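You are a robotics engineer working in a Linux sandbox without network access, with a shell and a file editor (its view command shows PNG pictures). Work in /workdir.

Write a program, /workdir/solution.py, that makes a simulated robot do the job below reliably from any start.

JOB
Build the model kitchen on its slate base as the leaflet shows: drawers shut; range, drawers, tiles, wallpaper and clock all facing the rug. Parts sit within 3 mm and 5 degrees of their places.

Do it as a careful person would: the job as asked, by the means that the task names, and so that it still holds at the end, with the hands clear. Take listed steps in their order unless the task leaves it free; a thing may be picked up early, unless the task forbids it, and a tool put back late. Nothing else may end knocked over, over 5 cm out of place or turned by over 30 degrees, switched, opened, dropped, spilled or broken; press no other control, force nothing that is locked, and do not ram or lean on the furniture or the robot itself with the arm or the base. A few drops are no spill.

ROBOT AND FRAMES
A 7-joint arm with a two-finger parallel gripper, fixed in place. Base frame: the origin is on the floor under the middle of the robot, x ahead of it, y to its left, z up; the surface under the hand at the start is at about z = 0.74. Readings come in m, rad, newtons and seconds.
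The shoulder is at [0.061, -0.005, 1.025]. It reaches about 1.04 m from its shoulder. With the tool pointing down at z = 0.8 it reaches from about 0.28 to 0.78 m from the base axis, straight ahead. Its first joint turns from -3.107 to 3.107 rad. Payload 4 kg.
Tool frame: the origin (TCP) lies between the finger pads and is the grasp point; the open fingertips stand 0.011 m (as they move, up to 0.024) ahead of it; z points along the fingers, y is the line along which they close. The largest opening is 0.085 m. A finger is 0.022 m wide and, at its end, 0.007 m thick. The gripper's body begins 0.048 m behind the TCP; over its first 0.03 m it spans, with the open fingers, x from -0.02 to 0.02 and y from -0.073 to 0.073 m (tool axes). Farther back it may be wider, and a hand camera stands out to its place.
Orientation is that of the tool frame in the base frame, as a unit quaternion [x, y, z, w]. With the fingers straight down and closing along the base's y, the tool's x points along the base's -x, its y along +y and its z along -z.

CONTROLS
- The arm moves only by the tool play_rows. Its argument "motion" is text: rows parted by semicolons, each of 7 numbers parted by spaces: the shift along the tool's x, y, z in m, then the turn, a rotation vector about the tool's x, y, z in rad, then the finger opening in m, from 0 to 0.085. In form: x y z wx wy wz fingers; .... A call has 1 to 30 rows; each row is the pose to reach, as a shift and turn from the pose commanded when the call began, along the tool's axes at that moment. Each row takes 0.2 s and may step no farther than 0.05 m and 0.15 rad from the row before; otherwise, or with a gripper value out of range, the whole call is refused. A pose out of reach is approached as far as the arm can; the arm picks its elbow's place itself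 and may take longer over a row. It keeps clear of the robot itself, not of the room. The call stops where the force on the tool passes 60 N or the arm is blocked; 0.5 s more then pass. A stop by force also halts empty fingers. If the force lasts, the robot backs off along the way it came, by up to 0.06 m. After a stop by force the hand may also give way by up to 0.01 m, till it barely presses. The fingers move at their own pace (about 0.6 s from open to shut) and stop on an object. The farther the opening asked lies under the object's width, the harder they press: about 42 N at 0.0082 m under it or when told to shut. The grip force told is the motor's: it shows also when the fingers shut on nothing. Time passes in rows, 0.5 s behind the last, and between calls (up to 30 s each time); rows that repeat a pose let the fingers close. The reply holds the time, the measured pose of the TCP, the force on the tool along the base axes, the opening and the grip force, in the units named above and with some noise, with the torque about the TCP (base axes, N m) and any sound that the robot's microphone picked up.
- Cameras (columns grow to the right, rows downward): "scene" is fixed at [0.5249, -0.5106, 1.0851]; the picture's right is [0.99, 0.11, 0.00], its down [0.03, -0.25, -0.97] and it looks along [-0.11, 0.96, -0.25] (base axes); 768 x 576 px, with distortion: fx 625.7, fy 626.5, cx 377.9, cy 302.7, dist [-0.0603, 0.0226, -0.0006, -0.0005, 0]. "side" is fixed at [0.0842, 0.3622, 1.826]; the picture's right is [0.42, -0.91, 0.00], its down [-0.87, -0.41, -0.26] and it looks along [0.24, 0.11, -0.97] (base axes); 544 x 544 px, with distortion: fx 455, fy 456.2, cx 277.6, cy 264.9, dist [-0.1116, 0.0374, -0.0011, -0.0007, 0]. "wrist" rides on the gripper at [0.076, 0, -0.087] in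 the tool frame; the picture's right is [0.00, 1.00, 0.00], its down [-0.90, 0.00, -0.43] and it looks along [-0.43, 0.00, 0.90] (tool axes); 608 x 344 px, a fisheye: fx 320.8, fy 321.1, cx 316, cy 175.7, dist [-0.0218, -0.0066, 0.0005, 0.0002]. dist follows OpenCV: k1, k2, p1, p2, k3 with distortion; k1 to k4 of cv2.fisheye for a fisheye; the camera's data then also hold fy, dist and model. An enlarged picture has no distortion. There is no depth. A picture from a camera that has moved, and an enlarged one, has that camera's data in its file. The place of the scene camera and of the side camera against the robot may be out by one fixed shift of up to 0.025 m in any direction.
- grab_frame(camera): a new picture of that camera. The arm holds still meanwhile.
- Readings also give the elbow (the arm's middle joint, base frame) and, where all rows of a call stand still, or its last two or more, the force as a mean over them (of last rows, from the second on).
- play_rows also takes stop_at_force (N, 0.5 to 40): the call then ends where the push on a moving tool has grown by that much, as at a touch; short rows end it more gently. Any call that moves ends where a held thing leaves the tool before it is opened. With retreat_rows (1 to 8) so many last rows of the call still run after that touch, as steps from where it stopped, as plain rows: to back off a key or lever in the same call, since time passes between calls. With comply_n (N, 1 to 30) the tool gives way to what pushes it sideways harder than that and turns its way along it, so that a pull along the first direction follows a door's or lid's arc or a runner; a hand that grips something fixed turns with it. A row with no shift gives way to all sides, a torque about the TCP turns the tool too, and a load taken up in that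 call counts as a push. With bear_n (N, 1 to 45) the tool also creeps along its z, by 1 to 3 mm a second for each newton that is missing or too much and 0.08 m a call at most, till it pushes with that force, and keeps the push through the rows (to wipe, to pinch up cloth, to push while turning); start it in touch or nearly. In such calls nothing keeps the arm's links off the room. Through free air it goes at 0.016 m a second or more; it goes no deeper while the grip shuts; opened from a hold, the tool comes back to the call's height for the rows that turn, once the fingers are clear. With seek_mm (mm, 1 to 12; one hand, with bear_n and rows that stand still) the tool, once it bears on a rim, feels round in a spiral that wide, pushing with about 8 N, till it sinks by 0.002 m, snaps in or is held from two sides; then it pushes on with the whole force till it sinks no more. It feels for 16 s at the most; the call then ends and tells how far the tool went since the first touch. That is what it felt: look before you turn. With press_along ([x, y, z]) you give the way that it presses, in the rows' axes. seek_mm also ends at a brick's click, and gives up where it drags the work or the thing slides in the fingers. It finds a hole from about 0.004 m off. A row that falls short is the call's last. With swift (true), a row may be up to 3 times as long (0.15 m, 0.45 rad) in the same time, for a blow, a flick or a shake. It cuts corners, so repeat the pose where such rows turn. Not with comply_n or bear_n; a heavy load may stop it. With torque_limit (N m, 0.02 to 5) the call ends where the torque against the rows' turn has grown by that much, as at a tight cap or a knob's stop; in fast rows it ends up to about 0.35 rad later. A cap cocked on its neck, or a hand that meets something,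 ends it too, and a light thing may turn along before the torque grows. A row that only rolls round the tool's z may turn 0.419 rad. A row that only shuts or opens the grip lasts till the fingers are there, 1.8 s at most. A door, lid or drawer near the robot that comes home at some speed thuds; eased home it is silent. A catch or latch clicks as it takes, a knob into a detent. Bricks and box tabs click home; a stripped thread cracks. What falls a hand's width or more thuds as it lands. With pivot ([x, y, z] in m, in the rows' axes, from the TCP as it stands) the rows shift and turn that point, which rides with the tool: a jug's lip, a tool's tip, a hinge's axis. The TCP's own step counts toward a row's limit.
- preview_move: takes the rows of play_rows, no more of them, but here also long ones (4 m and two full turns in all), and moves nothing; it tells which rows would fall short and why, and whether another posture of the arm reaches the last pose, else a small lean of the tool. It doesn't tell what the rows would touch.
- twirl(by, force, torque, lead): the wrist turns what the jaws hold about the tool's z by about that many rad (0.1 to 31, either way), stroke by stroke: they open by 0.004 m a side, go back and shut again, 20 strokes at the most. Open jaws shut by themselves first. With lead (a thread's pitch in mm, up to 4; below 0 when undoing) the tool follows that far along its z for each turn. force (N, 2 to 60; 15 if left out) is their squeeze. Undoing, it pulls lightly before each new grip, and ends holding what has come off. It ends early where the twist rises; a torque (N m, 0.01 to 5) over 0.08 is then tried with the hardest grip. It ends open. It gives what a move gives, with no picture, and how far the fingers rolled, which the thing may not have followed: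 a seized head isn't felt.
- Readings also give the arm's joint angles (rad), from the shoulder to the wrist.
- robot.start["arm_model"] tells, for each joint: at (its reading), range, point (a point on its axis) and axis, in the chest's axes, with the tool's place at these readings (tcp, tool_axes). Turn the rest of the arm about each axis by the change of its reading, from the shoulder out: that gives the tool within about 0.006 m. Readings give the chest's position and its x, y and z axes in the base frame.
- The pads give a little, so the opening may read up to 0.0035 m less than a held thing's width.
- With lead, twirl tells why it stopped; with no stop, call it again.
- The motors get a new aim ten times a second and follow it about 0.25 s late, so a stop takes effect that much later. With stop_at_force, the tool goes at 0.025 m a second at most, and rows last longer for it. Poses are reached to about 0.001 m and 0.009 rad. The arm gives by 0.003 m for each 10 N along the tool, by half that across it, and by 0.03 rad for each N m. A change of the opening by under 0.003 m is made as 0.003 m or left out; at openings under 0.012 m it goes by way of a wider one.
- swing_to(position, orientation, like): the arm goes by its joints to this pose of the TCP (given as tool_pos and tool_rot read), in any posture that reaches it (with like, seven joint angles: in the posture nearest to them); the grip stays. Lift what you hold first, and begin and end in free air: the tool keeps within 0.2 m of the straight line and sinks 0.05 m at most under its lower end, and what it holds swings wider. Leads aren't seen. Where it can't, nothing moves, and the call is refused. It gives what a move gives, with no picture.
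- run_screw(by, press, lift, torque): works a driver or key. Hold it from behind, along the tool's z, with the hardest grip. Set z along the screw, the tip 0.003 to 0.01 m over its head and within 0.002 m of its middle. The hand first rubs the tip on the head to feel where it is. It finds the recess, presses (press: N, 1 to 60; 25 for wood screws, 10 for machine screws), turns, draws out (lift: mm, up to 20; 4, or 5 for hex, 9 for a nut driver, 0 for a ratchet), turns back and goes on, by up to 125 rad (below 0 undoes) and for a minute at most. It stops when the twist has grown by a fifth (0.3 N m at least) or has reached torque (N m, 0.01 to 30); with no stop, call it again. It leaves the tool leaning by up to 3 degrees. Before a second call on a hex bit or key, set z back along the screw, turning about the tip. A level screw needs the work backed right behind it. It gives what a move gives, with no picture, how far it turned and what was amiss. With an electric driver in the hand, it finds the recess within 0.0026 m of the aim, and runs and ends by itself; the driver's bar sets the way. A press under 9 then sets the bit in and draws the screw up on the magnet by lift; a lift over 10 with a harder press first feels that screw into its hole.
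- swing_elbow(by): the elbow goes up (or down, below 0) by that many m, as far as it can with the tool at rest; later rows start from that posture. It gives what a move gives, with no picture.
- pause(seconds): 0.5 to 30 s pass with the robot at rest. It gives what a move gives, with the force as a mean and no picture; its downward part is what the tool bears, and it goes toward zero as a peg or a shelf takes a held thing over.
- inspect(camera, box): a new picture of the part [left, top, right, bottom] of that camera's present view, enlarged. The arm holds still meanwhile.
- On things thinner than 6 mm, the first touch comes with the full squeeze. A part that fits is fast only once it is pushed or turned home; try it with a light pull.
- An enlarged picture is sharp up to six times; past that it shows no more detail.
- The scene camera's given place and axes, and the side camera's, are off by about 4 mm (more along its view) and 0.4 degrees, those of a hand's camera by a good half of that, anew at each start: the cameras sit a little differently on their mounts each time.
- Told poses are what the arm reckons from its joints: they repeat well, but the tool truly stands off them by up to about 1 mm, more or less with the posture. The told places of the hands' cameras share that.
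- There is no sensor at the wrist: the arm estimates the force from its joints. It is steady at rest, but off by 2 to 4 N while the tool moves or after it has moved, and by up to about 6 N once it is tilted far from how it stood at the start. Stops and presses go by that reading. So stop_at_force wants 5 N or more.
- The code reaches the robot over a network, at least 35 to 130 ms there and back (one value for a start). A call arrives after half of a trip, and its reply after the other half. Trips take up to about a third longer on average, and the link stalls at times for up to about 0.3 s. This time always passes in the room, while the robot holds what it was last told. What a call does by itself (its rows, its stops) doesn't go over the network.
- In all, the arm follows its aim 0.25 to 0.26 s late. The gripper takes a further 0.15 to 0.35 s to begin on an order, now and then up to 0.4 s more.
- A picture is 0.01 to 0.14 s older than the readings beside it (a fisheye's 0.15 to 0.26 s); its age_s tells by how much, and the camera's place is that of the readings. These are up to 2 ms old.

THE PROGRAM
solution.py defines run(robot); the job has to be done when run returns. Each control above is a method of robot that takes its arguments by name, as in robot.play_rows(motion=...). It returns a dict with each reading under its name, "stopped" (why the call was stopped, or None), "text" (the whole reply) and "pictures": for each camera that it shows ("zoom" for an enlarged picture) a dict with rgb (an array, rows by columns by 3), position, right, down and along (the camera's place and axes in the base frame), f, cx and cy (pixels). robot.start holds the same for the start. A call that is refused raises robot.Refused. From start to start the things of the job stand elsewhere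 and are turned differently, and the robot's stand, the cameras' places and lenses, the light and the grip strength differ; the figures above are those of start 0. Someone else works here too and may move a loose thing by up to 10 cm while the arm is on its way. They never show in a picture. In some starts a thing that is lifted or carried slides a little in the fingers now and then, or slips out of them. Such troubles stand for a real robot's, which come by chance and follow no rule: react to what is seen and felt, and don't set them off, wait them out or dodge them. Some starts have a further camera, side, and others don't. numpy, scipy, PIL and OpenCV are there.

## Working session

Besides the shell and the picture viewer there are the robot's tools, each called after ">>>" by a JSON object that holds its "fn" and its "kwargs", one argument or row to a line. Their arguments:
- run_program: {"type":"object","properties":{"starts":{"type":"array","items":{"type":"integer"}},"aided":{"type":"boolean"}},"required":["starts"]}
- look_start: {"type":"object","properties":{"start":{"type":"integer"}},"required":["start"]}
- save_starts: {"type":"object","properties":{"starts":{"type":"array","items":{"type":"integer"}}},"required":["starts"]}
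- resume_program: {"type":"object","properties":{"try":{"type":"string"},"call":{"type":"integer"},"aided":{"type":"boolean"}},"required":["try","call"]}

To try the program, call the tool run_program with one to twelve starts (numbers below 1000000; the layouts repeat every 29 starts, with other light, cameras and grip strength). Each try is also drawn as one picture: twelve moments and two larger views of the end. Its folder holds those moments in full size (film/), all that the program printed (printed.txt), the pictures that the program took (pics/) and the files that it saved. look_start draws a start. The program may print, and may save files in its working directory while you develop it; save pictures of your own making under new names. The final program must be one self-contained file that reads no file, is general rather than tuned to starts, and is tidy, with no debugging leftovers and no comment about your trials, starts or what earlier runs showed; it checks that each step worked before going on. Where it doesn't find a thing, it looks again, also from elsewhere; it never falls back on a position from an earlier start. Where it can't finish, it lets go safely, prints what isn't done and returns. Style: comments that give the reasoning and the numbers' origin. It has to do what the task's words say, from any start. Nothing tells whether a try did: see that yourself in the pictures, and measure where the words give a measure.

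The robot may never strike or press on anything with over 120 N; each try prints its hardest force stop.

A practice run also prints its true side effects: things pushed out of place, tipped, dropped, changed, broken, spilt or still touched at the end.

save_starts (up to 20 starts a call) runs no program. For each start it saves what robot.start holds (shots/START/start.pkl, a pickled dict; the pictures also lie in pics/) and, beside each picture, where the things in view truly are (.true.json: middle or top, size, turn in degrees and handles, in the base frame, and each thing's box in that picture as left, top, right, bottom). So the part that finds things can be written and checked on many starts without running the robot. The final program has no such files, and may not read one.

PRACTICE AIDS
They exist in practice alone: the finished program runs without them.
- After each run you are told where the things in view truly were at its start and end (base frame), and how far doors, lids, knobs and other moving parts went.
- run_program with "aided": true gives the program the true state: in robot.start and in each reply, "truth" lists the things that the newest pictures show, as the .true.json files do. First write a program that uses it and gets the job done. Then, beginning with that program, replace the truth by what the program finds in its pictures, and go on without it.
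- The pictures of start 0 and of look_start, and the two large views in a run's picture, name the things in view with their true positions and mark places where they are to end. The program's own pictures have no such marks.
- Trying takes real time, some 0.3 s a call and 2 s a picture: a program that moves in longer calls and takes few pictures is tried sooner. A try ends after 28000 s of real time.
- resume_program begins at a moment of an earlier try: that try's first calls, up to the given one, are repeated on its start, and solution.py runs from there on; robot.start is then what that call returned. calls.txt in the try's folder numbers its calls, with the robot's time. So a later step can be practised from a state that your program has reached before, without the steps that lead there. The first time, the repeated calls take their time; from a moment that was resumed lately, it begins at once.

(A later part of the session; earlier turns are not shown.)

```bash
cd /workdir; cat src/h_grasp.py src/i_hand.py
```

```text
# ---------------------------------------------------------------- choosing a grasp

TIP_CLEARANCE = 1.8 * MM  # over what a part stands on; the tool truly stands up to 1 mm off its told pose
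SKEWS = np.arange(-32, 33, 4) * DEG  # for things that the hand reaches only when it leans across the pads
PAD_WIDTH, PAD_LENGTH, PAD_THICKNESS = 22 * MM, 37.5 * MM, 7 * MM


class Grasp(NamedTuple):
    cost: float
    G: np.ndarray  # the tool's pose in the part's frame
    axis: np.ndarray  # the part's axis that the pads close along
    width: float
    openings: tuple  # to come with, the roomiest first
    skew: float  # of the pads against the faces; the part turns by that once it is free to


def grasps(kind, ups, skews=(0,), pinches=None):
    """Ways to take a part that keep the fingertips off what it stands on; `ups` are the part's axes that point up."""
    found = []
    for number, (axis, block) in enumerate(pinches or PINCHES[kind]):
        lo, hi = block.min(0) * MM, block.max(0) * MM
        middle, width = (lo + hi) / 2, (hi - lo) @ axis
        faces, flanks = (np.array(list(itertools.product(*(np.linspace(a, b, 2 if k else n) for a, b, k in zip(low, hi, axis))))) - middle
                         for low, n in ((lo, 5), (lo * [1, 1, 0], 25)))  # the flanks go on down to the part's foot
        for pitch, skew in itertools.product(np.arange(-180, 180, 5) * DEG, skews):
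            z = turn(axis * pitch) @ -(EY if axis[2] else EZ)
            R = np.c_[np.cross(axis, z), axis, z] @ turn(EX * skew)
            lean = max(np.arccos(np.clip(-R[:, 2] @ up, -1, 1)) for up in ups)
            if lean > 61 * DEG:
                continue
            x, _, z = (faces @ R).T
            _, y, along = (flanks @ R).T
            y = y[along < z.max() + 4 * MM]
            # A skewed hand dips one fingertip the deeper the wider it opens, so it opens only just enough.
            openings = tuple(min(w, WIDE_OPEN) for w in (np.ptp(y) + np.array([0.012, 0.006]) if skew else width + np.array([0.02, 0.009])))
            aside = np.arange(-12, 13) * MM
            depth = np.full(len(aside), z.max() + 3 * MM)
            for up in ups:
                ux, uy, uz = up @ R
                room = middle @ up - (kind.shape.corners @ up).min() - TIP_CLEARANCE - PAD_WIDTH / 2 * abs(ux)
                depth = np.minimum(depth, (room + aside * ux - (openings[-1] / 2 + PAD_THICKNESS) * abs(uy)) / -uz)
            inside = np.minimum(PAD_WIDTH / 2 - np.abs(x - aside[:, None]), depth[:, None] - z)
            inside = np.clip(np.minimum(inside, PAD_LENGTH + z - depth[:, None]) / (3 * MM), 0, 1)
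            cover = np.minimum(*(inside[:, faces @ axis * side > 0].mean(1) for side in (1, -1)))
            k = np.argmax(cover - 2 * np.abs(aside))
            if cover[k] > 0.15:
                G = pose(middle + R @ [aside[k], (y.min() + y.max()) / 2, depth[k] - fingertip(width)], R)
                cost = 0.6 * lean + 0.5 * (1 - cover[k]) + 0.12 * min(number, 3) + 2 * abs(skew)
                found += [Grasp(cost, G @ spin(EZ * flip), axis, width, openings, -skew if flip else skew) for flip in (0, np.pi)]
    return sorted(found, key=lambda grasp: grasp.cost)


def alike(kind, T):
    """The poses in which the thing looks just as it does in this one."""
    return [T @ spin(EZ * a) for a in np.linspace(0, 2 * np.pi, (kind.turns or 24) if abs(T[2, 2]) > 0.9 else 1, endpoint=False)]


def strain(T):
    """How near the arm is to its limits there; infinite beyond them."""
    q = joints(T)
    if q is None:
        return np.inf
    return 0.05 * abs(q[6]) + 0.5 * max(abs(q[6]) - 2.6, 0) + 0.5 * max(0.7 - q[3], 0) + max(0.5 - q[5], 0) + max(0.2 - q[1], 0)


class Plan(NamedTuple):
    cost: float
    grasp: Grasp
    source: np.ndarray  # the part's pose, turned to suit the grasp if it looks the same that way
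    target: np.ndarray
    opening: float  # at the source
    release: float  # opening at the target


def easiest(world, thing, poses, grasp, openings, way):
    """Among these poses of the thing, the one where the grasp is easiest to make; `way` lists shifts that the hand comes by."""
    best = np.inf, None, None
    strains = [max(strain(moved(T @ grasp.G, shift)) for shift in (way[0], way[-1])) for T in poses]
    for k in np.argsort(strains):
        for number, opening in enumerate(openings):
            if strains[k] + 0.1 * number >= best[0]:
                break
            hands = [(hand(opening), moved(poses[k] @ grasp.G, shift)) for shift in way]
            if lowest(hands) < TABLE + MM or min(gap(*body, thing.shape, poses[k], MM) for body in hands) < MM:
                continue
            room = world.clearance(hands, 10 * MM, [thing])
            cost = strains[k] + 0.1 * number + 0.6 * (1 - room / (10 * MM))
            if room > 1.2 * MM and cost < best[0]:
                best = cost, poses[k], opening
    return best


STRAIGHT_UP = np.outer([0, 0.012, 0.025, 0.04, 0.06, 0.085], EZ)


def feasible(world, thing, T, options):
    """The best few of the grasps that can be made on the thing at that pose."""
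    good = (grasp for grasp in options if easiest(world, thing, alike(thing.kind, T), grasp, grasp.openings, STRAIGHT_UP)[1] is not None)
    return list(itertools.islice(good, 12))


def plan_move(world, thing, source, target, options, way=STRAIGHT_UP):
    """The best of the grasps that suits both ends, or None."""
    best = None
    for grasp in options:
        if best and grasp.cost >= best.cost:
            break
        first = easiest(world, thing, alike(thing.kind, source), grasp, grasp.openings, STRAIGHT_UP)
        if first[1] is None or best and grasp.cost + first[0] >= best.cost:
            continue
        second = easiest(world, thing, alike(thing.kind, target), aligned(grasp), grasp.width + np.array([0.012, 0.006]), way)
        if second[1] is not None and not (best and grasp.cost + first[0] + second[0] >= best.cost):
            best = Plan(grasp.cost + first[0] + second[0], grasp, first[1], second[1], first[2], second[2])
    return best


def aligned(grasp):
    """The grasp as it is once the part has turned flat against the pads."""
    tip = pose(EZ * (fingertip(grasp.width) - 8 * MM))
    return grasp._replace(G=grasp.G @ tip @ spin(EX * -grasp.skew) @ inv(tip), skew=0.0)


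# ---------------------------------------------------------------- taking and setting down

SQUEEZE = 9 * MM  # under a part's width; gives the hardest grip
TOUCH = 8.0  # N; the estimate of the force wanders by 4 N while the arm moves
SEEN = 0.5  # share of its edges that must show of a thing; chance gives up to 0.45
LIFT = EZ * 0.01
NUDGING_PRESS = 2 * MM  # by which the arm is sprung: about 3.5 N
CLOSE_FIT = (2.5, 2, 1.5, 1, 0.8, 0.8)


class Lost(Trouble):
    """A thing is not where it was thought to be."""

    def __init__(self, thing, how, fallen=False):
        super().__init__(f"the {thing.kind.name} {how}")
        self.thing, self.fallen = thing, fallen


def traced(shape, T, view, others):
    """A copy of the shape with just those edges that this picture shows, exactly where it shows them.

    Fitted to a later picture, it tells how the thing has moved free of the model's own errors.
    """
    i, _, normal, offset, weight, _ = view.match(shape, T, 0.8 * MM, others)
    trace = copy.copy(shape)
    trace.p, trace.sharp, trace.planes = shape.p.copy(), np.zeros(len(shape.p), bool), []
    trace.p[i] += (normal * offset[:, None]) @ T[:3, :3]
    trace.sharp[i] = weight > 0.3
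    return trace


def pad_slack(hold, shift, twist):
    """Slack (see refine) of a held thing, which can only slide and turn between the pads."""
    axis = np.abs(hold[1, :3])
    return np.r_[shift * np.sqrt(np.maximum(1 - axis ** 2, 0)) + 0.2 * MM * axis, twist * axis + 0.002]


class Handler(Scout):
    """Takes things, carries them and sets them down, checking each step with the wrist camera."""

    def __init__(self, robot):
        super().__init__(robot)
        self.trace = None  # the held thing's edges as they were last seen
        self.reserved = []  # shapes, with their poses, that nothing may be put aside into
        self.way_back = []  # the poses by which the hand came in among the things

    def picture(self, X, half):
        view = self.arm.picture(X, half)
        if self.held:
            view.blockers.append((self.held.shape, view.tool @ self.hold))
        return view

    def view_of(self, thing, margin=0.012):
        return self.picture(thing.centre, min(thing.shape.radius + margin, 0.12))

    def fit(self, thing, views, T=None, reaches=CLOSE_FIT):
        """Measures a thing whose height is known. A panel stands in a slot, where it can lean."""
        if not views:
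            raise Trouble(f"no view of the {thing.kind.name}")
        T = thing.T if T is None else T
        slack, poses = level_slack(T, 3 * MM, 0.06 * (thing.kind.turns != ROUND or abs(T[2, 2]) < 0.9)), [T]
        if thing.kind in IN_RACK:
            slack, poses = (2 * MM, 0.5 * MM, 0, 0.01, 0, 0.005), [flat(*T[:3, 3], yaw_of(T)) @ spin(EX * lean * DEG) for lean in range(-2, 3)]
        fit = max((refine(thing.shape, U, views, reaches, slack, self.world.bodies(thing)) for U in poses), key=lambda fit: fit.share)
        log(f"  fit#{len(SAVED) - 1} {thing.kind.name} {fit.share:.2f} {fit.length / MM:.0f}", (fit.T[:3, 3] - T[:3, 3]) / MM, f"{yaw_of(fit.T @ inv(T)) / DEG:.1f}", f"lean {fit.T[2, 1] / DEG:.2f}" if thing.kind in IN_RACK else "")  # DEV
        SAVED[-1].setdefault("fits", []).append((thing.kind.name, fit.T))  # DEV
        return fit

    def study(self, thing):
        """Measures a loose thing and its neighbours from two sides, which also tells its front from its back."""
        shape, front = thing.shape, -thing.T[:3, 1] if thing.kind.turns == 1 else np.cross(EZ, unit(thing.centre - SHOULDER))
        self.arm.tag = "study"  # DEV
        views = self.looks((around(thing.centre, shape.radius / 2), 0.17 + shape.radius, EZ + side * front, shape.radius + 0.04, [thing])
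                           for side in (0.6, -0.6))
        poses = [thing.T] + [thing.T @ pose(shape.middle, turn(thing.T[2, :3] * np.pi)) @ pose(-shape.middle)] * (thing.kind.turns == 1)
        fit = max((self.fit(thing, views, T, (4, 3) + CLOSE_FIT) for T in poses), key=lambda fit: fit.evidence)
        if fit.share < SEEN:
            raise Lost(thing, "has been moved")
        thing.T = fit.T
        for other in self.world.things:
            if other is not thing and other.kind in STOCK and other.place is None and np.linalg.norm(other.centre - thing.centre) < 0.11:
                fit = self.fit(other, views)
                if fit.share > 0.65 and fit.length > 5 * other.shape.radius:
                    other.T = fit.T

    def enter(self, T, **options):
        """A straight move in among the things, noted so that it can be undone."""
        self.way_back.append(self.arm.aim)
        self.move([T], **options)

    def back_out(self):
        while self.way_back:
            self.move([self.way_back.pop()], stride=0.02)

    def reach_for(self, thing, plan):
        """Brings the open fingers round the thing, looking at it again from each step on the way."""
        G, thing.T, views = plan.grasp.G, plan.source, []
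        self.arm.tag = "take"  # DEV
        self.arm.grip = plan.opening
        self.go(moved(thing.T @ G, STRAIGHT_UP[-1]))
        above = apply(thing.T, thing.shape.corners)[:, 2].max() + 8 * MM - lowest([(hand(plan.opening), thing.T @ G)])
        for height in (min(above, 0.055), 0, None):
            views.append(self.view_of(thing))
            last = self.fit(thing, views[-1:])
            if last.share < SEEN or apart(last.T, thing.T)[0] > 3 * MM:
                raise Lost(thing, "has been moved")
            thing.T = self.fit(thing, views).T
            if height is not None:
                self.enter(moved(thing.T @ G, EZ * height), **({} if height else {"stop_at_force": TOUCH}))

    def take(self, thing, plan):
        grasp = plan.grasp
        self.reach_for(thing, plan)
        self.arm.set_grip(grasp.width - SQUEEZE)
        view = self.view_of(thing)
        log("  gripped", round(self.arm.opening / MM, 1), grasp.width / MM, self.arm.reply["grasp_force"], self.arm.force)  # DEV
        if abs(self.arm.opening - grasp.width) > 3.5 * MM:
            raise Lost(thing, "is not in the fingers", True)
        if grasp.skew:
            hold = self.seek_hold(thing.shape, view, inv(aligned(grasp).G), (-8, -4, 0, 4), self.world.bodies(thing)).T
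        else:  # it still stands on the table, which fixes its height and tilt
            fit = self.fit(thing, [view])
            if fit.share < SEEN:
                raise Lost(thing, "has tipped in the fingers", True)
            hold = inv(view.tool) @ fit.T
        self.world.things.remove(thing)
        self.held, self.hold, self.way_back = thing, hold, []
        self.trace = traced(thing.shape, view.tool @ hold, view, self.world.bodies())
        self.move([moved(self.arm.aim, LIFT)])

    def seek_hold(self, shape, view, hold, slides, others):
        """The best fit in the tool frame, after sliding by about one of `slides` (mm) and turning either way."""
        tries = [moved(spin(EY * twist * DEG) @ hold, EZ * slide * MM) for slide in slides for twist in (0, -5, 5, -10, 10)]
        fit = max((refine(shape, view.tool @ T, [view], (2, 1.5, 1, 0.6, 0.4, 0.4), pad_slack(hold, 2 * MM, 0.04), others) for T in tries),
                  key=lambda fit: fit.share)
        SAVED[-1].setdefault("fits", []).append((self.held.kind.name, fit.T)) if self.held else None  # DEV
        return fit._replace(T=inv(view.tool) @ fit.T)

    def check_hold(self):
        """Notices whether the held thing has slid in the fingers, and by how much."""
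        shape, others = self.held.shape, self.world.bodies()
        view = self.arm.picture(apply(self.arm.tool @ self.hold, shape.middle), min(shape.radius + 0.012, 0.12))
        if self.arm.opening < self.arm.grip + 3 * MM:
            raise Trouble(f"the {self.held.kind.name} has slipped out of the fingers")
        still = refine(self.trace, view.tool @ self.hold, [view], (0.4,), pad_slack(self.hold, 0.1 * MM, 0.001), others)
        log(f"  held#{len(SAVED) - 1} {still.share:.2f}")  # DEV
        if still.share < 0.6:
            slid = self.seek_hold(self.trace, view, self.hold, np.arange(-5, 13, 2.5), others)
            if slid.share > max(still.share + 0.15, 0.6):
                D = slid.T @ inv(self.hold)  # DEV
                log(f"SLID {slid.share:.2f}", D[:3, 3] / MM, turn_of(D) / DEG)  # DEV
                self.hold = slid.T
            elif still.share < 0.45:
                self.trace, self.hold = None, moved(self.hold, EZ * 0.01)  # it may hang lower than it did
                raise Trouble(f"the {self.held.kind.name} does not show in the fingers")

    def steer(self, T, **options):
        """Moves the held thing to that pose, counting from where it is measured to be."""
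        now = self.arm.tool @ self.hold
        small = apart(now, T)[1] < 0.008  # the arm would leave out such a turn
        self.enter(moved(self.arm.aim, T[:3, 3] - now[:3, 3]) if small else T @ inv(self.hold), **options)

    def square_up(self, T):
        """Steers to that pose with the last half degree put right too, by turning farther off and back."""
        for _ in range(2):
            w = turn_of(inv(T) @ self.arm.tool @ self.hold) * [1, 0, 1]
            if np.linalg.norm(w) > 0.004:
                self.steer(T @ spin(unit(w) * 0.025))
            self.steer(T)

    def error(self, T):
        """How far the held thing is from that pose."""
        return (self.arm.tool @ self.hold)[:3, 3] - T[:3, 3]

    def lower(self, T):
        """Lowers the held thing to that pose and returns by how much it stays above it."""
        self.steer(moved(T, EZ * -0.5 * MM), pressing=True, stride=0.005)
        self.arm.pause()
        log("  lowered", self.error(T) / MM, self.arm.force)  # DEV
        return self.error(T)[2]

    def feel_in(self, T, depth, offsets):
        """Lowers the held thing to T, `depth` under the rim of its socket; if it stands on that, it hops to the next offset.

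        The arm is soft, so it presses with 15 N at most.
        """
        up = self.arm.aim
        down = moved(up, -self.error(T) - EZ * 0.5 * MM)
        self.way_back.append(up)
        for k, offset in enumerate(offsets):
            hop = [moved(up, offsets[k - 1]), moved(up, offset)] if k else []
            self.move(hop + [moved(down, offset)], stride=0.004, pressing=True)
            self.arm.pause()
            log("  feel", offset / MM, self.error(T) @ T[:3, :3] / MM, self.arm.force)  # DEV
            if self.error(T)[2] < depth / 2:
                return
        raise Trouble(f"the {self.held.kind.name} does not go into its place")

    def release(self, opening):
        thing, self.held = self.held, None
        thing.T = self.arm.tool @ self.hold
        self.world.things.append(thing)
        self.arm.set_grip(opening)

    def withdraw(self, thing, T):
        """Lifts the open hand off the thing, and measures on the way how that has come to rest."""
        views, self.way_back = [], []
        for height in (0.035, 0.05):
            self.move([moved(self.arm.aim, EZ * height)])
            views.append(self.view_of(thing))
        fit = self.fit(thing, views, T, (4, 3) + CLOSE_FIT)
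        if fit.share < SEEN:
            raise Lost(thing, "did not stay where it was put", True)
        thing.T = fit.T

    def set_down(self, T, opening):
        thing = self.held
        self.arm.tag = "stage"  # DEV
        self.go(moved(T @ inv(self.hold), EZ * 0.025))
        if self.trace:
            for height in (0.012, 0.005):
                self.check_hold()
                self.steer(moved(T, EZ * height))
            self.lower(T)
        else:  # how it sits in the fingers is not known, so it, or else they, feel for the table
            down = lowest([(hand(opening), self.arm.aim), (hand(self.arm.opening), self.arm.aim)]) - TABLE - TIP_CLEARANCE
            self.arm.follow([moved(self.arm.aim, EZ * -down)], 0.002, stop_at_force=TOUCH)
        self.release(opening)
        self.withdraw(thing, T)

    def free_spots(self, thing, rest):
        """Places on the table with room for the thing, the roomiest and handiest first; its front faces the robot."""
        found = []
        for x, y in itertools.product(np.arange(-0.4, 0.4, 0.02), np.arange(-0.16, 0.2, 0.02)):
            X = apply(self.base.T, (x, y, -BASE_HEIGHT))
            T = flat(*X, polar(pose(X))[0] - np.pi / 2) @ rest
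            if self.world.inland(apply(T, thing.shape.corners)).min() > 0:
                room = self.world.clearance([(thing.shape, T)], 0.04, [thing])
                if room > 8 * MM and all(gap(thing.shape, T, *body, 0.02) >= 0.02 for body in self.reserved):
                    room += 0.4 * gap(thing.shape, T, *self.base.body, 0.08)  # the hand works round the base
                    found.append((abs(polar(T)[1] - 0.52) + 0.2 * np.linalg.norm(X - thing.centre) - 10 * room, T))
        spots = []
        for _, T in sorted(found, key=lambda entry: entry[0]):
            if len(spots) < 5 and all(apart(T, other)[0] > 0.05 for other in spots):
                spots.append(T)
        return spots

    def nudge(self, thing):
        """Drags a thing that leaves the fingers no room into the open, by pressing their shut tips on its top."""
        def room(shift, rise, limit):
            return self.world.clearance([(thing.shape, moved(thing.T, shift + EZ * rise))], limit, [thing])

        shifts = [turn(EZ * a) @ EX * 0.035 for a in self.world.random.uniform(0, 1) + np.arange(12) * np.pi / 6]
        blocked = min(room(0, 3 * MM, 3 * MM), 0) - 1.5 * MM
        shifts = [shift for shift in shifts if all(room(s * shift, 3 * MM, 3 * MM) > blocked for s in (0.2, 0.4, 0.7, 1))]
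        shifts.sort(key=lambda shift: -room(shift / 2, 0.015, 0.015) - room(shift, 0.015, 0.015) - min(self.world.inland(thing.centre + shift), 0.05))
        top = np.r_[thing.centre[:2], apply(thing.T, thing.shape.corners)[:, 2].max() + 6 * MM]
        for shift, k in itertools.product(shifts[:4], np.argsort(np.hypot(GAZES[:, 3], GAZES[:, 4]))[:700]):
            R = turn(EZ * polar(thing.T)[0]) @ GAZE_AXES[k]
            T = pose(top - R[:, 2] * fingertip(0), R)
            if joints(T) is None or self.world.clearance([(hand(0), T)], 3 * MM, [thing]) < 2 * MM:
                continue
            while (space := gap(hand(0), T, *thing.body, 0.01)) > 0.2 * MM and lowest([(hand(0), T)]) > TABLE:
                T = moved(T, EZ * -space)
            T = moved(T, EZ * -NUDGING_PRESS)
            way = [moved(T, d) for d in (EZ * 0.05, EZ * 0.015, 0, shift / 2, shift, shift + EZ * 0.05)]
            hands = [(hand(0), U) for U in way]
            if all(joints(U) is not None for U in way) and lowest(hands) > TABLE + MM and self.world.clearance(hands, 2 * MM, [thing]) > 1.2 * MM:
                log("nudge", thing.kind.name, shift / MM, R[:, 2])  # DEV
                self.arm.grip = 0.0
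                self.go(way[0])
                self.move(way[1:2])
                self.move(way[2:5], stride=0.004, pressing=True)
                self.move(way[5:])
                thing.T = moved(thing.T, shift)
                raise Lost(thing, "has been nudged", True)
        raise Trouble(f"no way to take the {thing.kind.name}")

    def put_aside(self):
        """Sets the held thing down on the table, the right way up."""
        thing, G = self.held, inv(self.hold)
        thing.T = self.arm.tool @ self.hold
        grasp = Grasp(0, G, None, self.arm.opening, (), 0)
        rest = max(thing.kind.rests, key=lambda rest: rest[2, :3] @ thing.T[2, :3] + 0.5 * rest[2, 2])
        for spot in self.free_spots(thing, rest):
            poses = [pose(spot[:3, 3], turn(EZ * yaw) @ spot[:3, :3]) for yaw in np.arange(8) * np.pi / 4]
            poses = [T for T in poses if self.world.clearance([(thing.shape, T)], 0.01) > 5 * MM]
            _, T, opening = easiest(self.world, thing, poses, grasp, grasp.width + np.array([0.012, 0.006]), STRAIGHT_UP)
            if T is not None:
                return self.set_down(T, opening)
        raise Trouble(f"no room to set the {thing.kind.name} down")
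```

```bash
cd /workdir; cat src/j_build.py src/l_job.py
```

```text
# ---------------------------------------------------------------- the leaflet's steps

class Place(NamedTuple):
    kind: Kind
    T: np.ndarray  # in the base's frame
    on: object  # the number of the place that it rests on; None for the base
    sink: float  # how far pegs or a slot take it in


def leaflet_places():
    places = []

    def add(kind, on, x, y, z, sink):
        places.append(Place(kind, (np.eye(4) if on is None else places[on].T) @ flat(x * MM, y * MM, z * MM), on, sink * MM))
        return len(places) - 1

    carcasses = [add(CARCASS, None, x, PEG_ROW + 2.3, 0, 7) for x in (-97, 97)]
    for carcass, shelf in itertools.product(carcasses, (9.1, 28.6, 48.1)):
        add(DRAWER, carcass, 0, -4, shelf, 43)
    for carcass in carcasses:
        add(WORKTOP, carcass, 0, -2.3, 68.6, 4.4)
    stove = add(RANGE, None, 0, PEG_ROW, 0, 7)
    for kind, x in ((SCONES, -42), (LID, 6.2), (LID, 45.2)):
        add(kind, stove, x, 0.2, 71.5, 5.3)
    tiles = add(TILES, None, 0, TILE_SLOT, -16, 16)
    mantel = add(MANTEL, tiles, 0, 0, 122, 8)
    for kind, x, sink in ((PLANT, -64.9, 5.4), (VASE, -19.7, 5.4), (CLOCK, 60.2, 4.9)):
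        add(kind, mantel, x, 0, 17.3, sink)
    add(WALL, None, 0, WALL_SLOT, -16, 16)
    return places


PLACES = leaflet_places()
PEG_PLAY = 0.3 * MM  # the holes are 0.5 mm wider than the pegs on each side
DRAWER_PLAY = 1.3 * MM  # between a drawer's sides and the shelf above
PEG_TRIES = np.vstack([np.zeros((1, 3)), lathe([(1.4 * MM, 0)], sides=6)[[0, 3, 1, 4, 2, 5]]])  # a peg's point finds a hole 1.3 mm off
PUSHING_TILT, PUSHING_GAP = 30 * DEG, 0.02  # the fingertips lead, and push at two points


class Fitter(Handler):
    """Puts parts on their pegs and drawers into their carcasses."""

    def part_at(self, number):
        return self.base if number is None else next((thing for thing in self.world.things if thing.place == number), None)

    def target(self, place):
        """Where the part is to go: with what it rests on, but using the pegs' play so that errors do not add up."""
        ideal = self.base.T @ place.T
        if place.on is None:
            return ideal
        actual = self.part_at(place.on).T @ inv(PLACES[place.on].T) @ place.T
        return moved(actual, np.clip((ideal - actual)[:3, 3] / 2, -PEG_PLAY, PEG_PLAY) * [1, 1, 0] * (place.kind is not DRAWER))

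    def shift(self, thing, T):
        """Notes a new pose of a thing, and of all that is built on it."""
        for number, place in enumerate(PLACES):
            if self.part_at(number) and self.part_at(place.on) is thing:
                self.shift(self.part_at(number), T @ inv(thing.T) @ self.part_at(number).T)
        thing.T = T

    def loose(self, *kinds):
        return [thing for thing in self.world.things if thing.kind in kinds and thing.place is None]

    def on_base(self, thing):
        return cv2.intersectConvexConvex(*(footprint(apply(T, shape.corners)) for shape, T in (thing.body, self.base.body)))[0] > 0

    def plan_for(self, thing, source, place, world=None):
        target, ups, world = self.target(place), [source[2, :3], EZ], world or self.world
        if place.kind is not DRAWER:
            return plan_move(world, thing, source, target, grasps(thing.kind, ups))
        # The camera has to be over the drawer's back, or else the drawer hides the carcass from it.
        out, options = -target[:3, 1], [grasp for grasp in grasps(DRAWER, ups, pinches=PINCHES[DRAWER][:1]) if grasp.G[1, 0] > 0]
        for depth in (0.029, 0.023):  # the hand lets go of it half way in
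            way = np.vstack([np.outer(np.linspace(0, depth + 0.012, 4), out), STRAIGHT_UP[1:] + out * (depth + 0.012)])
            plan = plan_move(world, thing, source, moved(target, out * (place.sink - depth)), options, way)
            if plan:
                return plan
        return None

    def plan_stage(self, thing, place):
        """A move to a free spot that leaves the thing as nearly upright as can be, and handy for the next move."""
        kind, up = thing.kind, thing.T[2, :3]

        def handy(T):
            if T[2, 2] > 0.9:
                return place is None or self.plan_for(thing, T, place)
            rests = [rest for rest in kind.rests if rest[2, 2] > T[2, 2] + 0.5]
            return any(feasible(self.world, thing, T, grasps(kind, [T[2, :3], rest[2, :3]])) for rest in rests)

        for skews in ((0,), SKEWS):
            for rest in [rest for rest in kind.rests if rest[2, 2] > up[2] - 0.3]:
                options = feasible(self.world, thing, thing.T, grasps(kind, [up, rest[2, :3]], skews))
                spots = self.free_spots(thing, rest) if options else []
                for yaw, spot in itertools.product(np.array([0, 1, -1, 2, -2, 3, -3, 4]) * np.pi / 4, spots):
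                    T = pose(spot[:3, 3], turn(EZ * yaw) @ spot[:3, :3])
                    plan = plan_move(self.world, thing, thing.T, T, options)
                    if plan and handy(plan.target):
                        return plan
        return None

    def stage(self, thing, place=None):
        """Moves a loose part to a better spot; tells whether there was a way to."""
        plan = self.plan_stage(thing, place)
        if plan:
            log("stage", thing.kind.name, round(plan.cost, 2), plan.grasp.G[:3, 2], round(plan.grasp.skew / DEG), plan.source[2, :3], plan.target[2, :3])  # DEV
            self.take(thing, plan)
            self.set_down(plan.target, plan.release)
        return bool(plan)

    def approach(self, place, seat, shifts):
        """Brings the held part to these shifts from its seat, measuring from each where its support is."""
        support, views = self.part_at(place.on), []
        self.go(moved(self.target(place) @ seat @ inv(self.hold), shifts[0]))
        for k, shift in enumerate(shifts):
            if k:
                self.steer(moved(self.target(place) @ seat, shift))
            self.check_hold()
            X = support.centre if support.shape.radius < 0.06 else self.target(place)[:3, 3]
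            views.append(self.picture(X, min(support.shape.radius + 0.012, 0.1)))
            fit = self.fit(support, views)
            if fit.share < SEEN:
                raise Lost(support, "is not in its place", True)
            self.shift(support, fit.T)

    def seat(self, place, plan):
        thing, seat = self.held, inv(self.target(place)) @ plan.target
        self.arm.tag = "seat"  # DEV
        self.approach(place, seat, np.outer(place.sink + np.array([0.025, 0.01, 0.004]), EZ))
        target = self.target(place) @ seat
        self.feel_in(target, place.sink, PEG_TRIES)
        self.release(plan.release)
        self.withdraw(thing, target)
        thing.T = thing.T @ inv(seat)

    def slide_in(self, place, plan):
        drawer, carcass, out = self.held, self.part_at(place.on), -self.target(place)[:3, 1]
        depth = place.sink - apart(self.target(place), plan.target)[0]
        mouth = flat(0, -place.sink, DRAWER_PLAY / 2)
        self.arm.tag = "drawer"  # DEV
        self.approach(place, mouth, [out * 0.012 + EZ * 0.04, out * 0.012 + EZ * 0.015, out * 0.005])
        # A carcass tips too easily for the arm to feel it, so the camera watches it after each short step.
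        for inside in (0.003, 0.009, depth):
            T = self.target(place) @ mouth @ flat(0, inside, 0)
            self.steer(T, stride=0.004, stop_at_force=TOUCH)
            fit = self.fit(carcass, [self.view_of(carcass)])
            log("  inside", round(inside, 3), self.error(T) @ T[:3, :3] / MM, self.arm.force)  # DEV
            if fit.share < SEEN or apart(fit.T, carcass.T)[0] > 1.2 * MM or self.error(T) @ out > 1.5 * MM:
                raise Trouble("the drawer caught on the carcass")
        self.release(plan.release)
        self.way_back = []
        self.move([moved(self.arm.aim, out * 0.025)])
        self.push_shut(drawer, place)

    def push_shut(self, drawer, place):
        carcass, shut = self.part_at(place.on), self.target(place)
        out, z = -shut[:3, 1], turn(EX * PUSHING_TILT) @ -EZ
        R = shut[:3, :3] @ np.c_[np.cross(EX, z), EX, z]
        R = max((R, R @ turn(EZ * np.pi)), key=lambda R: R[:, 1] @ self.arm.aim[:3, 1])
        corner = fingertip(PUSHING_GAP) * R[:, 2] + PAD_WIDTH / 2 * R[:, 0] * np.sign(R[2, 0])
        front = np.array([0, DRAWER.shape.lo[1], DRAWER.shape.middle[2]])
        self.arm.grip = PUSHING_GAP
        self.move([pose(apply(drawer.T, front) + out * 0.012 - corner, R)])
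        if self.fit(drawer, [self.view_of(carcass, 0.03)]).share < SEEN:
            raise Lost(drawer, "has not stayed in the carcass", True)
        # The last 6 mm go by position: the base would slide at 6 N, before a stop could take effect.
        self.enter(pose(apply(shut, front) + out * 0.006 - corner, R), stride=0.005, stop_at_force=TOUCH)
        self.enter(pose(apply(shut, front) - out * 0.3 * MM - corner, R), stride=0.002, pressing=True)
        self.arm.pause()
        log("  pushed", apply(inv(shut), self.arm.tool[:3, 3] + corner) / MM - front / MM, self.arm.force)  # DEV
        drawer.T, views, self.way_back = shut, [], []
        for shift in (out * 0.015, out * 0.015 + EZ * 0.06):
            self.move([moved(self.arm.aim, shift)])
            views.append(self.view_of(carcass))
        self.shift(carcass, self.fit(carcass, views).T)
        drawer.T = self.fit(drawer, views).T


# ---------------------------------------------------------------- the whole job

NEAR_ENOUGH = 2.4 * MM, 4 * DEG  # the job allows 3 mm and 5 degrees; the rest is for the error of measuring
TRIES = 10  # for one place, counting the moves that put a fallen part right


class Builder(PanelFitter):
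    """Builds the kitchen, one place after the other, and puts right what goes wrong on the way."""

    def __init__(self, robot):
        super().__init__(robot)
        self.lost = []  # what has got away and is still to be found
        self.swung = None  # while the rack is swung forward: by which end, and its heading before

    def next_place(self):
        return next((number for number in range(len(PLACES)) if not self.part_at(number)), None)

    def behind_rack(self, thing):
        x, y, _ = apply(inv(self.world.all(RACK)[0].T), thing.centre)
        return abs(x) < 0.2 and y > 0.05 and bool(self.loose(WALL))

    def pull_rack(self, thing):
        """Swings the rack forward, so that the leaning hand gets to a part behind it."""
        group, options, choice = self.rack_group(), grasps(thing.kind, [thing.T[2, :3]], SKEWS), None
        movable = [other for other in self.loose(*PINCHES) if other is not thing]
        side = 1 if apply(inv(group[0].T), thing.centre + 0.1 * unit(SHOULDER - thing.centre))[0] > 0 else -1
        for angle in np.array([12, 18, 24]) * DEG:
            swept = [(part.shape, self.swing(side, s * angle) @ part.T) for part in group for s in (0, 0.33, 0.67, 1)]
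            if self.world.clearance(swept[3::4], 2 * MM, group + movable) < 2 * MM:
                break
            choice, self.reserved = angle, swept
            if feasible(self.world.supposing(group, self.swing(side, 0.7 * angle)), thing, thing.T, options):
                break
        if choice is None:
            raise Trouble("no room to move the rack")
        for other in movable:
            if min(gap(*body, *other.body, 5 * MM) for body in self.reserved) < 4 * MM:
                self.clear_away(other)
        heading = yaw_of(group[0].T)
        self.swing_rack(side, choice)
        self.swung = side, heading

    def return_rack(self, kind):
        """Swings the rack back once no part of that kind is behind it. If that cannot be done, it is still within its limits."""
        if not self.swung or self.held or kind is not WALL and any(map(self.behind_rack, self.loose(kind))):
            return
        (side, heading), self.swung, self.reserved = self.swung, None, []
        angle = side * wrap(yaw_of(self.world.all(RACK)[0].T) - heading)
        if abs(angle) > 4 * DEG and self.rack_hook(side, angle):
            self.swing_rack(side, angle)

    def clear_away(self, thing):
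        self.study(thing)
        if not self.stage(thing):
            self.nudge(thing)

    def blocker(self, thing, X, possible):
        """Another loose part near X that has to go to make something possible, if there is one."""
        near = sorted((other for other in self.loose(*PINCHES) if other is not thing), key=lambda other: np.linalg.norm(other.centre - X))[:4]
        count = next((k for k in range(len(near) + 1) if possible(self.world.supposing(near[:k]))), 0)
        return near[count - 1] if count else None

    def make_way(self, thing, place):
        """Does one thing towards getting a part to its place, where no single grasp does that."""
        spots, options = self.free_spots(thing, thing.kind.upright)[:1], grasps(thing.kind, [thing.T[2, :3]])
        other = self.blocker(thing, self.target(place)[:3, 3], lambda world: all(self.plan_for(thing, T, place, world) for T in spots))
        if not other and self.stage(thing, place):
            return
        other = other or self.blocker(thing, thing.centre, lambda world: feasible(world, thing, thing.T, options))
        if other:
            self.clear_away(other)
        elif self.behind_rack(thing) and not self.swung:
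            self.pull_rack(thing)
        else:
            self.nudge(thing)

    def fetch(self, place):
        """Takes a loose part for that place, with a grasp that suits the place too."""
        loose = self.loose(place.kind)
        plans = [self.plan_for(thing, thing.T, place) for thing in loose]
        costs = [plan.cost if plan else 9 + polar(thing.T)[1] for plan, thing in zip(plans, loose)]
        # What has fallen onto the base is in the way there.
        thing = loose[np.argmin([cost - 20 * self.on_base(thing) for cost, thing in zip(costs, loose)])]
        for _ in range(6):
            self.study(thing)
            plan = self.plan_for(thing, thing.T, place)
            if plan:
                log("plan", thing.kind.name, round(plan.cost, 2), plan.grasp.G[:3, 3] / MM, plan.grasp.G[:3, 2], plan.opening, plan.release)  # DEV
                self.take(thing, plan)
                return plan
            self.make_way(thing, place)
            self.return_rack(place.kind)
        raise Trouble(f"no way to take the {thing.kind.name}")

    def in_place(self, thing, T):
        return any(np.less(apart(U @ pose(thing.shape.middle), T @ pose(thing.shape.middle)), NEAR_ENOUGH).all()
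                   for U in (alike(thing.kind, thing.T) if thing.kind.turns != ROUND else [thing.T @ spin(EZ * yaw_of(inv(thing.T) @ T))]))

    def adopt(self, place):
        """A loose part that has come to rest in that place by itself, or a drawer that only needs shutting."""
        for thing in self.loose(place.kind):
            out = -(inv(self.target(place)) @ thing.T)[1, 3] * (place.kind is DRAWER)
            if -2 * MM < out < 0.035 and self.in_place(thing, self.target(place) @ flat(0, -out, 0)):
                if out > MM:
                    self.push_shut(thing, place)
                return thing
        return None

    def build(self, number):
        place = PLACES[number]
        log(f"=== {number} {place.kind.name}")  # DEV
        self.return_rack(place.kind)
        thing = self.adopt(place)
        if thing:
            log("adopted")  # DEV
        elif place.kind in IN_RACK:
            thing = self.held or self.fetch_panel(place)
            self.slot_in(place)
        else:
            plan, thing = self.fetch(place), self.held
            {DRAWER: self.slide_in, MANTEL: self.cap}.get(place.kind, self.seat)(place, plan)
        thing.place = number
        D = inv(self.base.T @ place.T) @ thing.T  # DEV
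        log(f"BUILT {number} {place.kind.name}", D[:3, 3] / MM, round(yaw_of(D) / DEG, 1))  # DEV

    def straighten(self, thing):
        """A panel can stay leaning in its slot. Shutting the fingers on it, or on the mantel, sets it upright."""
        T = self.base.T @ PLACES[thing.place].T
        if thing.kind is MANTEL:
            options = [(grasp.G, grasp.width) for grasp in grasps(MANTEL, [EZ], pinches=[(EY, box(12, 28, -9.9, 9.9, 5, 17.3))])]
        else:
            options = [panel_grasp(thing.kind, side, 0.016) for side in (1, -1)]
        for G, width in options:
            if self.fits_hand([T @ G, moved(T @ G, EZ * 0.05)], width + 0.016, thing):
                log("straighten", thing.kind.name)  # DEV
                self.arm.grip = width + 0.016
                self.go(moved(T @ G, EZ * 0.05))
                self.enter(T @ G, stop_at_force=TOUCH)
                self.arm.set_grip(width - 2 * MM)
                self.arm.set_grip(width + 0.016)
                self.back_out()
                return self.shift(self.part_at(PLACES[thing.place].on) if thing.kind is MANTEL else thing,
                                  self.base.T @ PLACES[PLACES[thing.place].on].T if thing.kind is MANTEL else T)
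        raise Trouble(f"no way to set the {thing.kind.name} upright")

    def survey(self):
        """Measures the model afresh from several sides. A part that is not in its place counts as loose again."""
        self.arm.tag, self.arm.grip, first = "survey", WIDE_OPEN, len(SAVED)  # DEV
        self.arm.grip = WIDE_OPEN
        built = [self.part_at(number) for number in range(len(PLACES)) if self.part_at(number)]
        spots = [(x, 0.01, 0.04) for x in (-0.085, 0, 0.085)] + [(x, 0.045, 0.14) for x in (0.06, -0.06)] * bool(self.world.all(TILES)[0].place)
        for again in (False, True):
            views = self.looks((around(apply(self.base.T, spot), 0.04), 0.24, self.base.T[:3, :3] @ (side, -0.7, 1), 0.085, [self.base, *built])
                               for spot in spots for side in (-0.45, 0.45))
            fit = self.fit(self.base, views, reaches=(5, 4, 3) + CLOSE_FIT)
            if fit.share > SEEN:
                break
            if again:
                raise Trouble("the base does not show")
            self.find_group([self.base, *built])
        self.shift(self.base, fit.T)
        for thing in built:
            place, others = PLACES[thing.place], self.world.bodies(thing)
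            fit = self.fit(thing, views, reaches=(4, 3) + CLOSE_FIT)
            starts = [moved(fit.T, EZ * rise) for rise in (0, min(place.sink, 7 * MM))] + [fit.T @ spin(EZ * np.pi)] * (thing.kind is CLOCK)
            free = max((refine(thing.shape, T, views, (3, 2, 1.5, 1, 0.8, 0.8), (2 * MM,) * 3 + (0.08, 0.08, 0.06 * (thing.kind.turns != ROUND)), others)
                        for T in starts), key=lambda fit: fit.share)
            D, F = (inv(self.base.T @ place.T) @ T for T in (fit.T, free.T))  # DEV
            log(f"  survey#{first} {thing.place} {thing.kind.name[:5]} {fit.share:.2f} {fit.length / MM:.0f}", D[:3, 3] / MM, turn_of(D) / DEG, f"free {free.share:.2f}", F[:3, 3] / MM, turn_of(F) / DEG)  # DEV
            fit = free if free.share > fit.share + 0.12 else fit
            if fit.length < 0.04:  # too little of it shows to tell
                continue
            if fit.share < SEEN - 0.08:
                log("AUDIT gone", thing.kind.name)  # DEV
                thing.place = None
                self.lost.append(Lost(thing, "is not in its place", True))
                continue
            thing.T = fit.T
            if thing.kind not in (MANTEL, *IN_RACK) and not self.in_place(thing, self.target(place) if self.part_at(place.on) else self.base.T @ place.T):
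                log("AUDIT loose", thing.kind.name)  # DEV
                thing.place = None

    def leaning(self):
        """The built parts that stand on or in a slot and lean out of their places."""
        return [thing for thing in self.world.things if thing.kind in (MANTEL, WALL) and thing.place is not None
                and abs(apply(inv(self.base.T @ PLACES[thing.place].T), thing.centre)[1]) > 1.5 * MM]

    def free_hand(self):
        """Gets the hand empty and clear of the things. A panel stays in it, as it cannot be put aside."""
        self.arm.pause()
        if self.held and self.arm.opening < self.arm.grip + 3 * MM:
            self.held.T = self.arm.tool @ self.hold
            log("DROPPED", self.held.kind.name, "at", apply(inv(self.base.T), self.held.centre) / MM)  # DEV
            self.lost.append(Lost(self.held, "fell", True))
            self.held = None
        if not self.held and self.arm.opening > self.arm.grip + 3 * MM:
            self.arm.set_grip(self.arm.opening + 8 * MM)
        self.back_out()
        if self.held and self.held.kind in IN_RACK:
            return
        if self.held:
            self.put_aside()
        self.move([moved(self.arm.aim, EZ * max(self.floor + 0.03 - self.arm.aim[2, 3], 0))])
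        self.arm.set_grip(WIDE_OPEN)

    def recover(self):
        self.arm.tag = "recover"  # DEV
        self.free_hand()
        while self.lost and not self.held:
            thing, fallen = self.lost[0].thing, self.lost[0].fallen
            if thing is self.base or thing.place is not None:
                self.survey()
            elif thing.kind in IN_RACK and not fallen:
                self.find_group(self.rack_group())
            else:
                self.world.things = [other for other in self.world.things if other is not thing]
                self.find_again(thing, fallen)
            self.lost.pop(0)

    def build_all(self):
        """Goes on until a survey finds every part in its place. There is one before the wall too, which bars the way to the rest."""
        failures, troubled, surveyed = collections.Counter(), False, False
        while True:
            number = self.next_place()
            try:
                if troubled or self.lost:
                    self.recover()
                    troubled = False
                elif number in (None, len(PLACES) - 1) and not surveyed and not self.held:
                    self.survey()
                    surveyed = not self.lost
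                elif number in (None, len(PLACES) - 1) and self.leaning() and failures["leaning"] < 4 and not self.held:
                    failures["leaning"] += 1
                    self.straighten(self.leaning()[0])
                    surveyed = False
                elif number is None:
                    return
                else:
                    failures[number] += 1
                    self.build(number)
                    checkpoint(self, str(number))  # DEV
                    surveyed = False
            except Trouble as trouble:
                log("TROUBLE", trouble)  # DEV
                failures[number] += troubled or number is None
                self.lost += [trouble] * isinstance(trouble, Lost)
                troubled = True
                if failures[number] > TRIES:
                    raise
```

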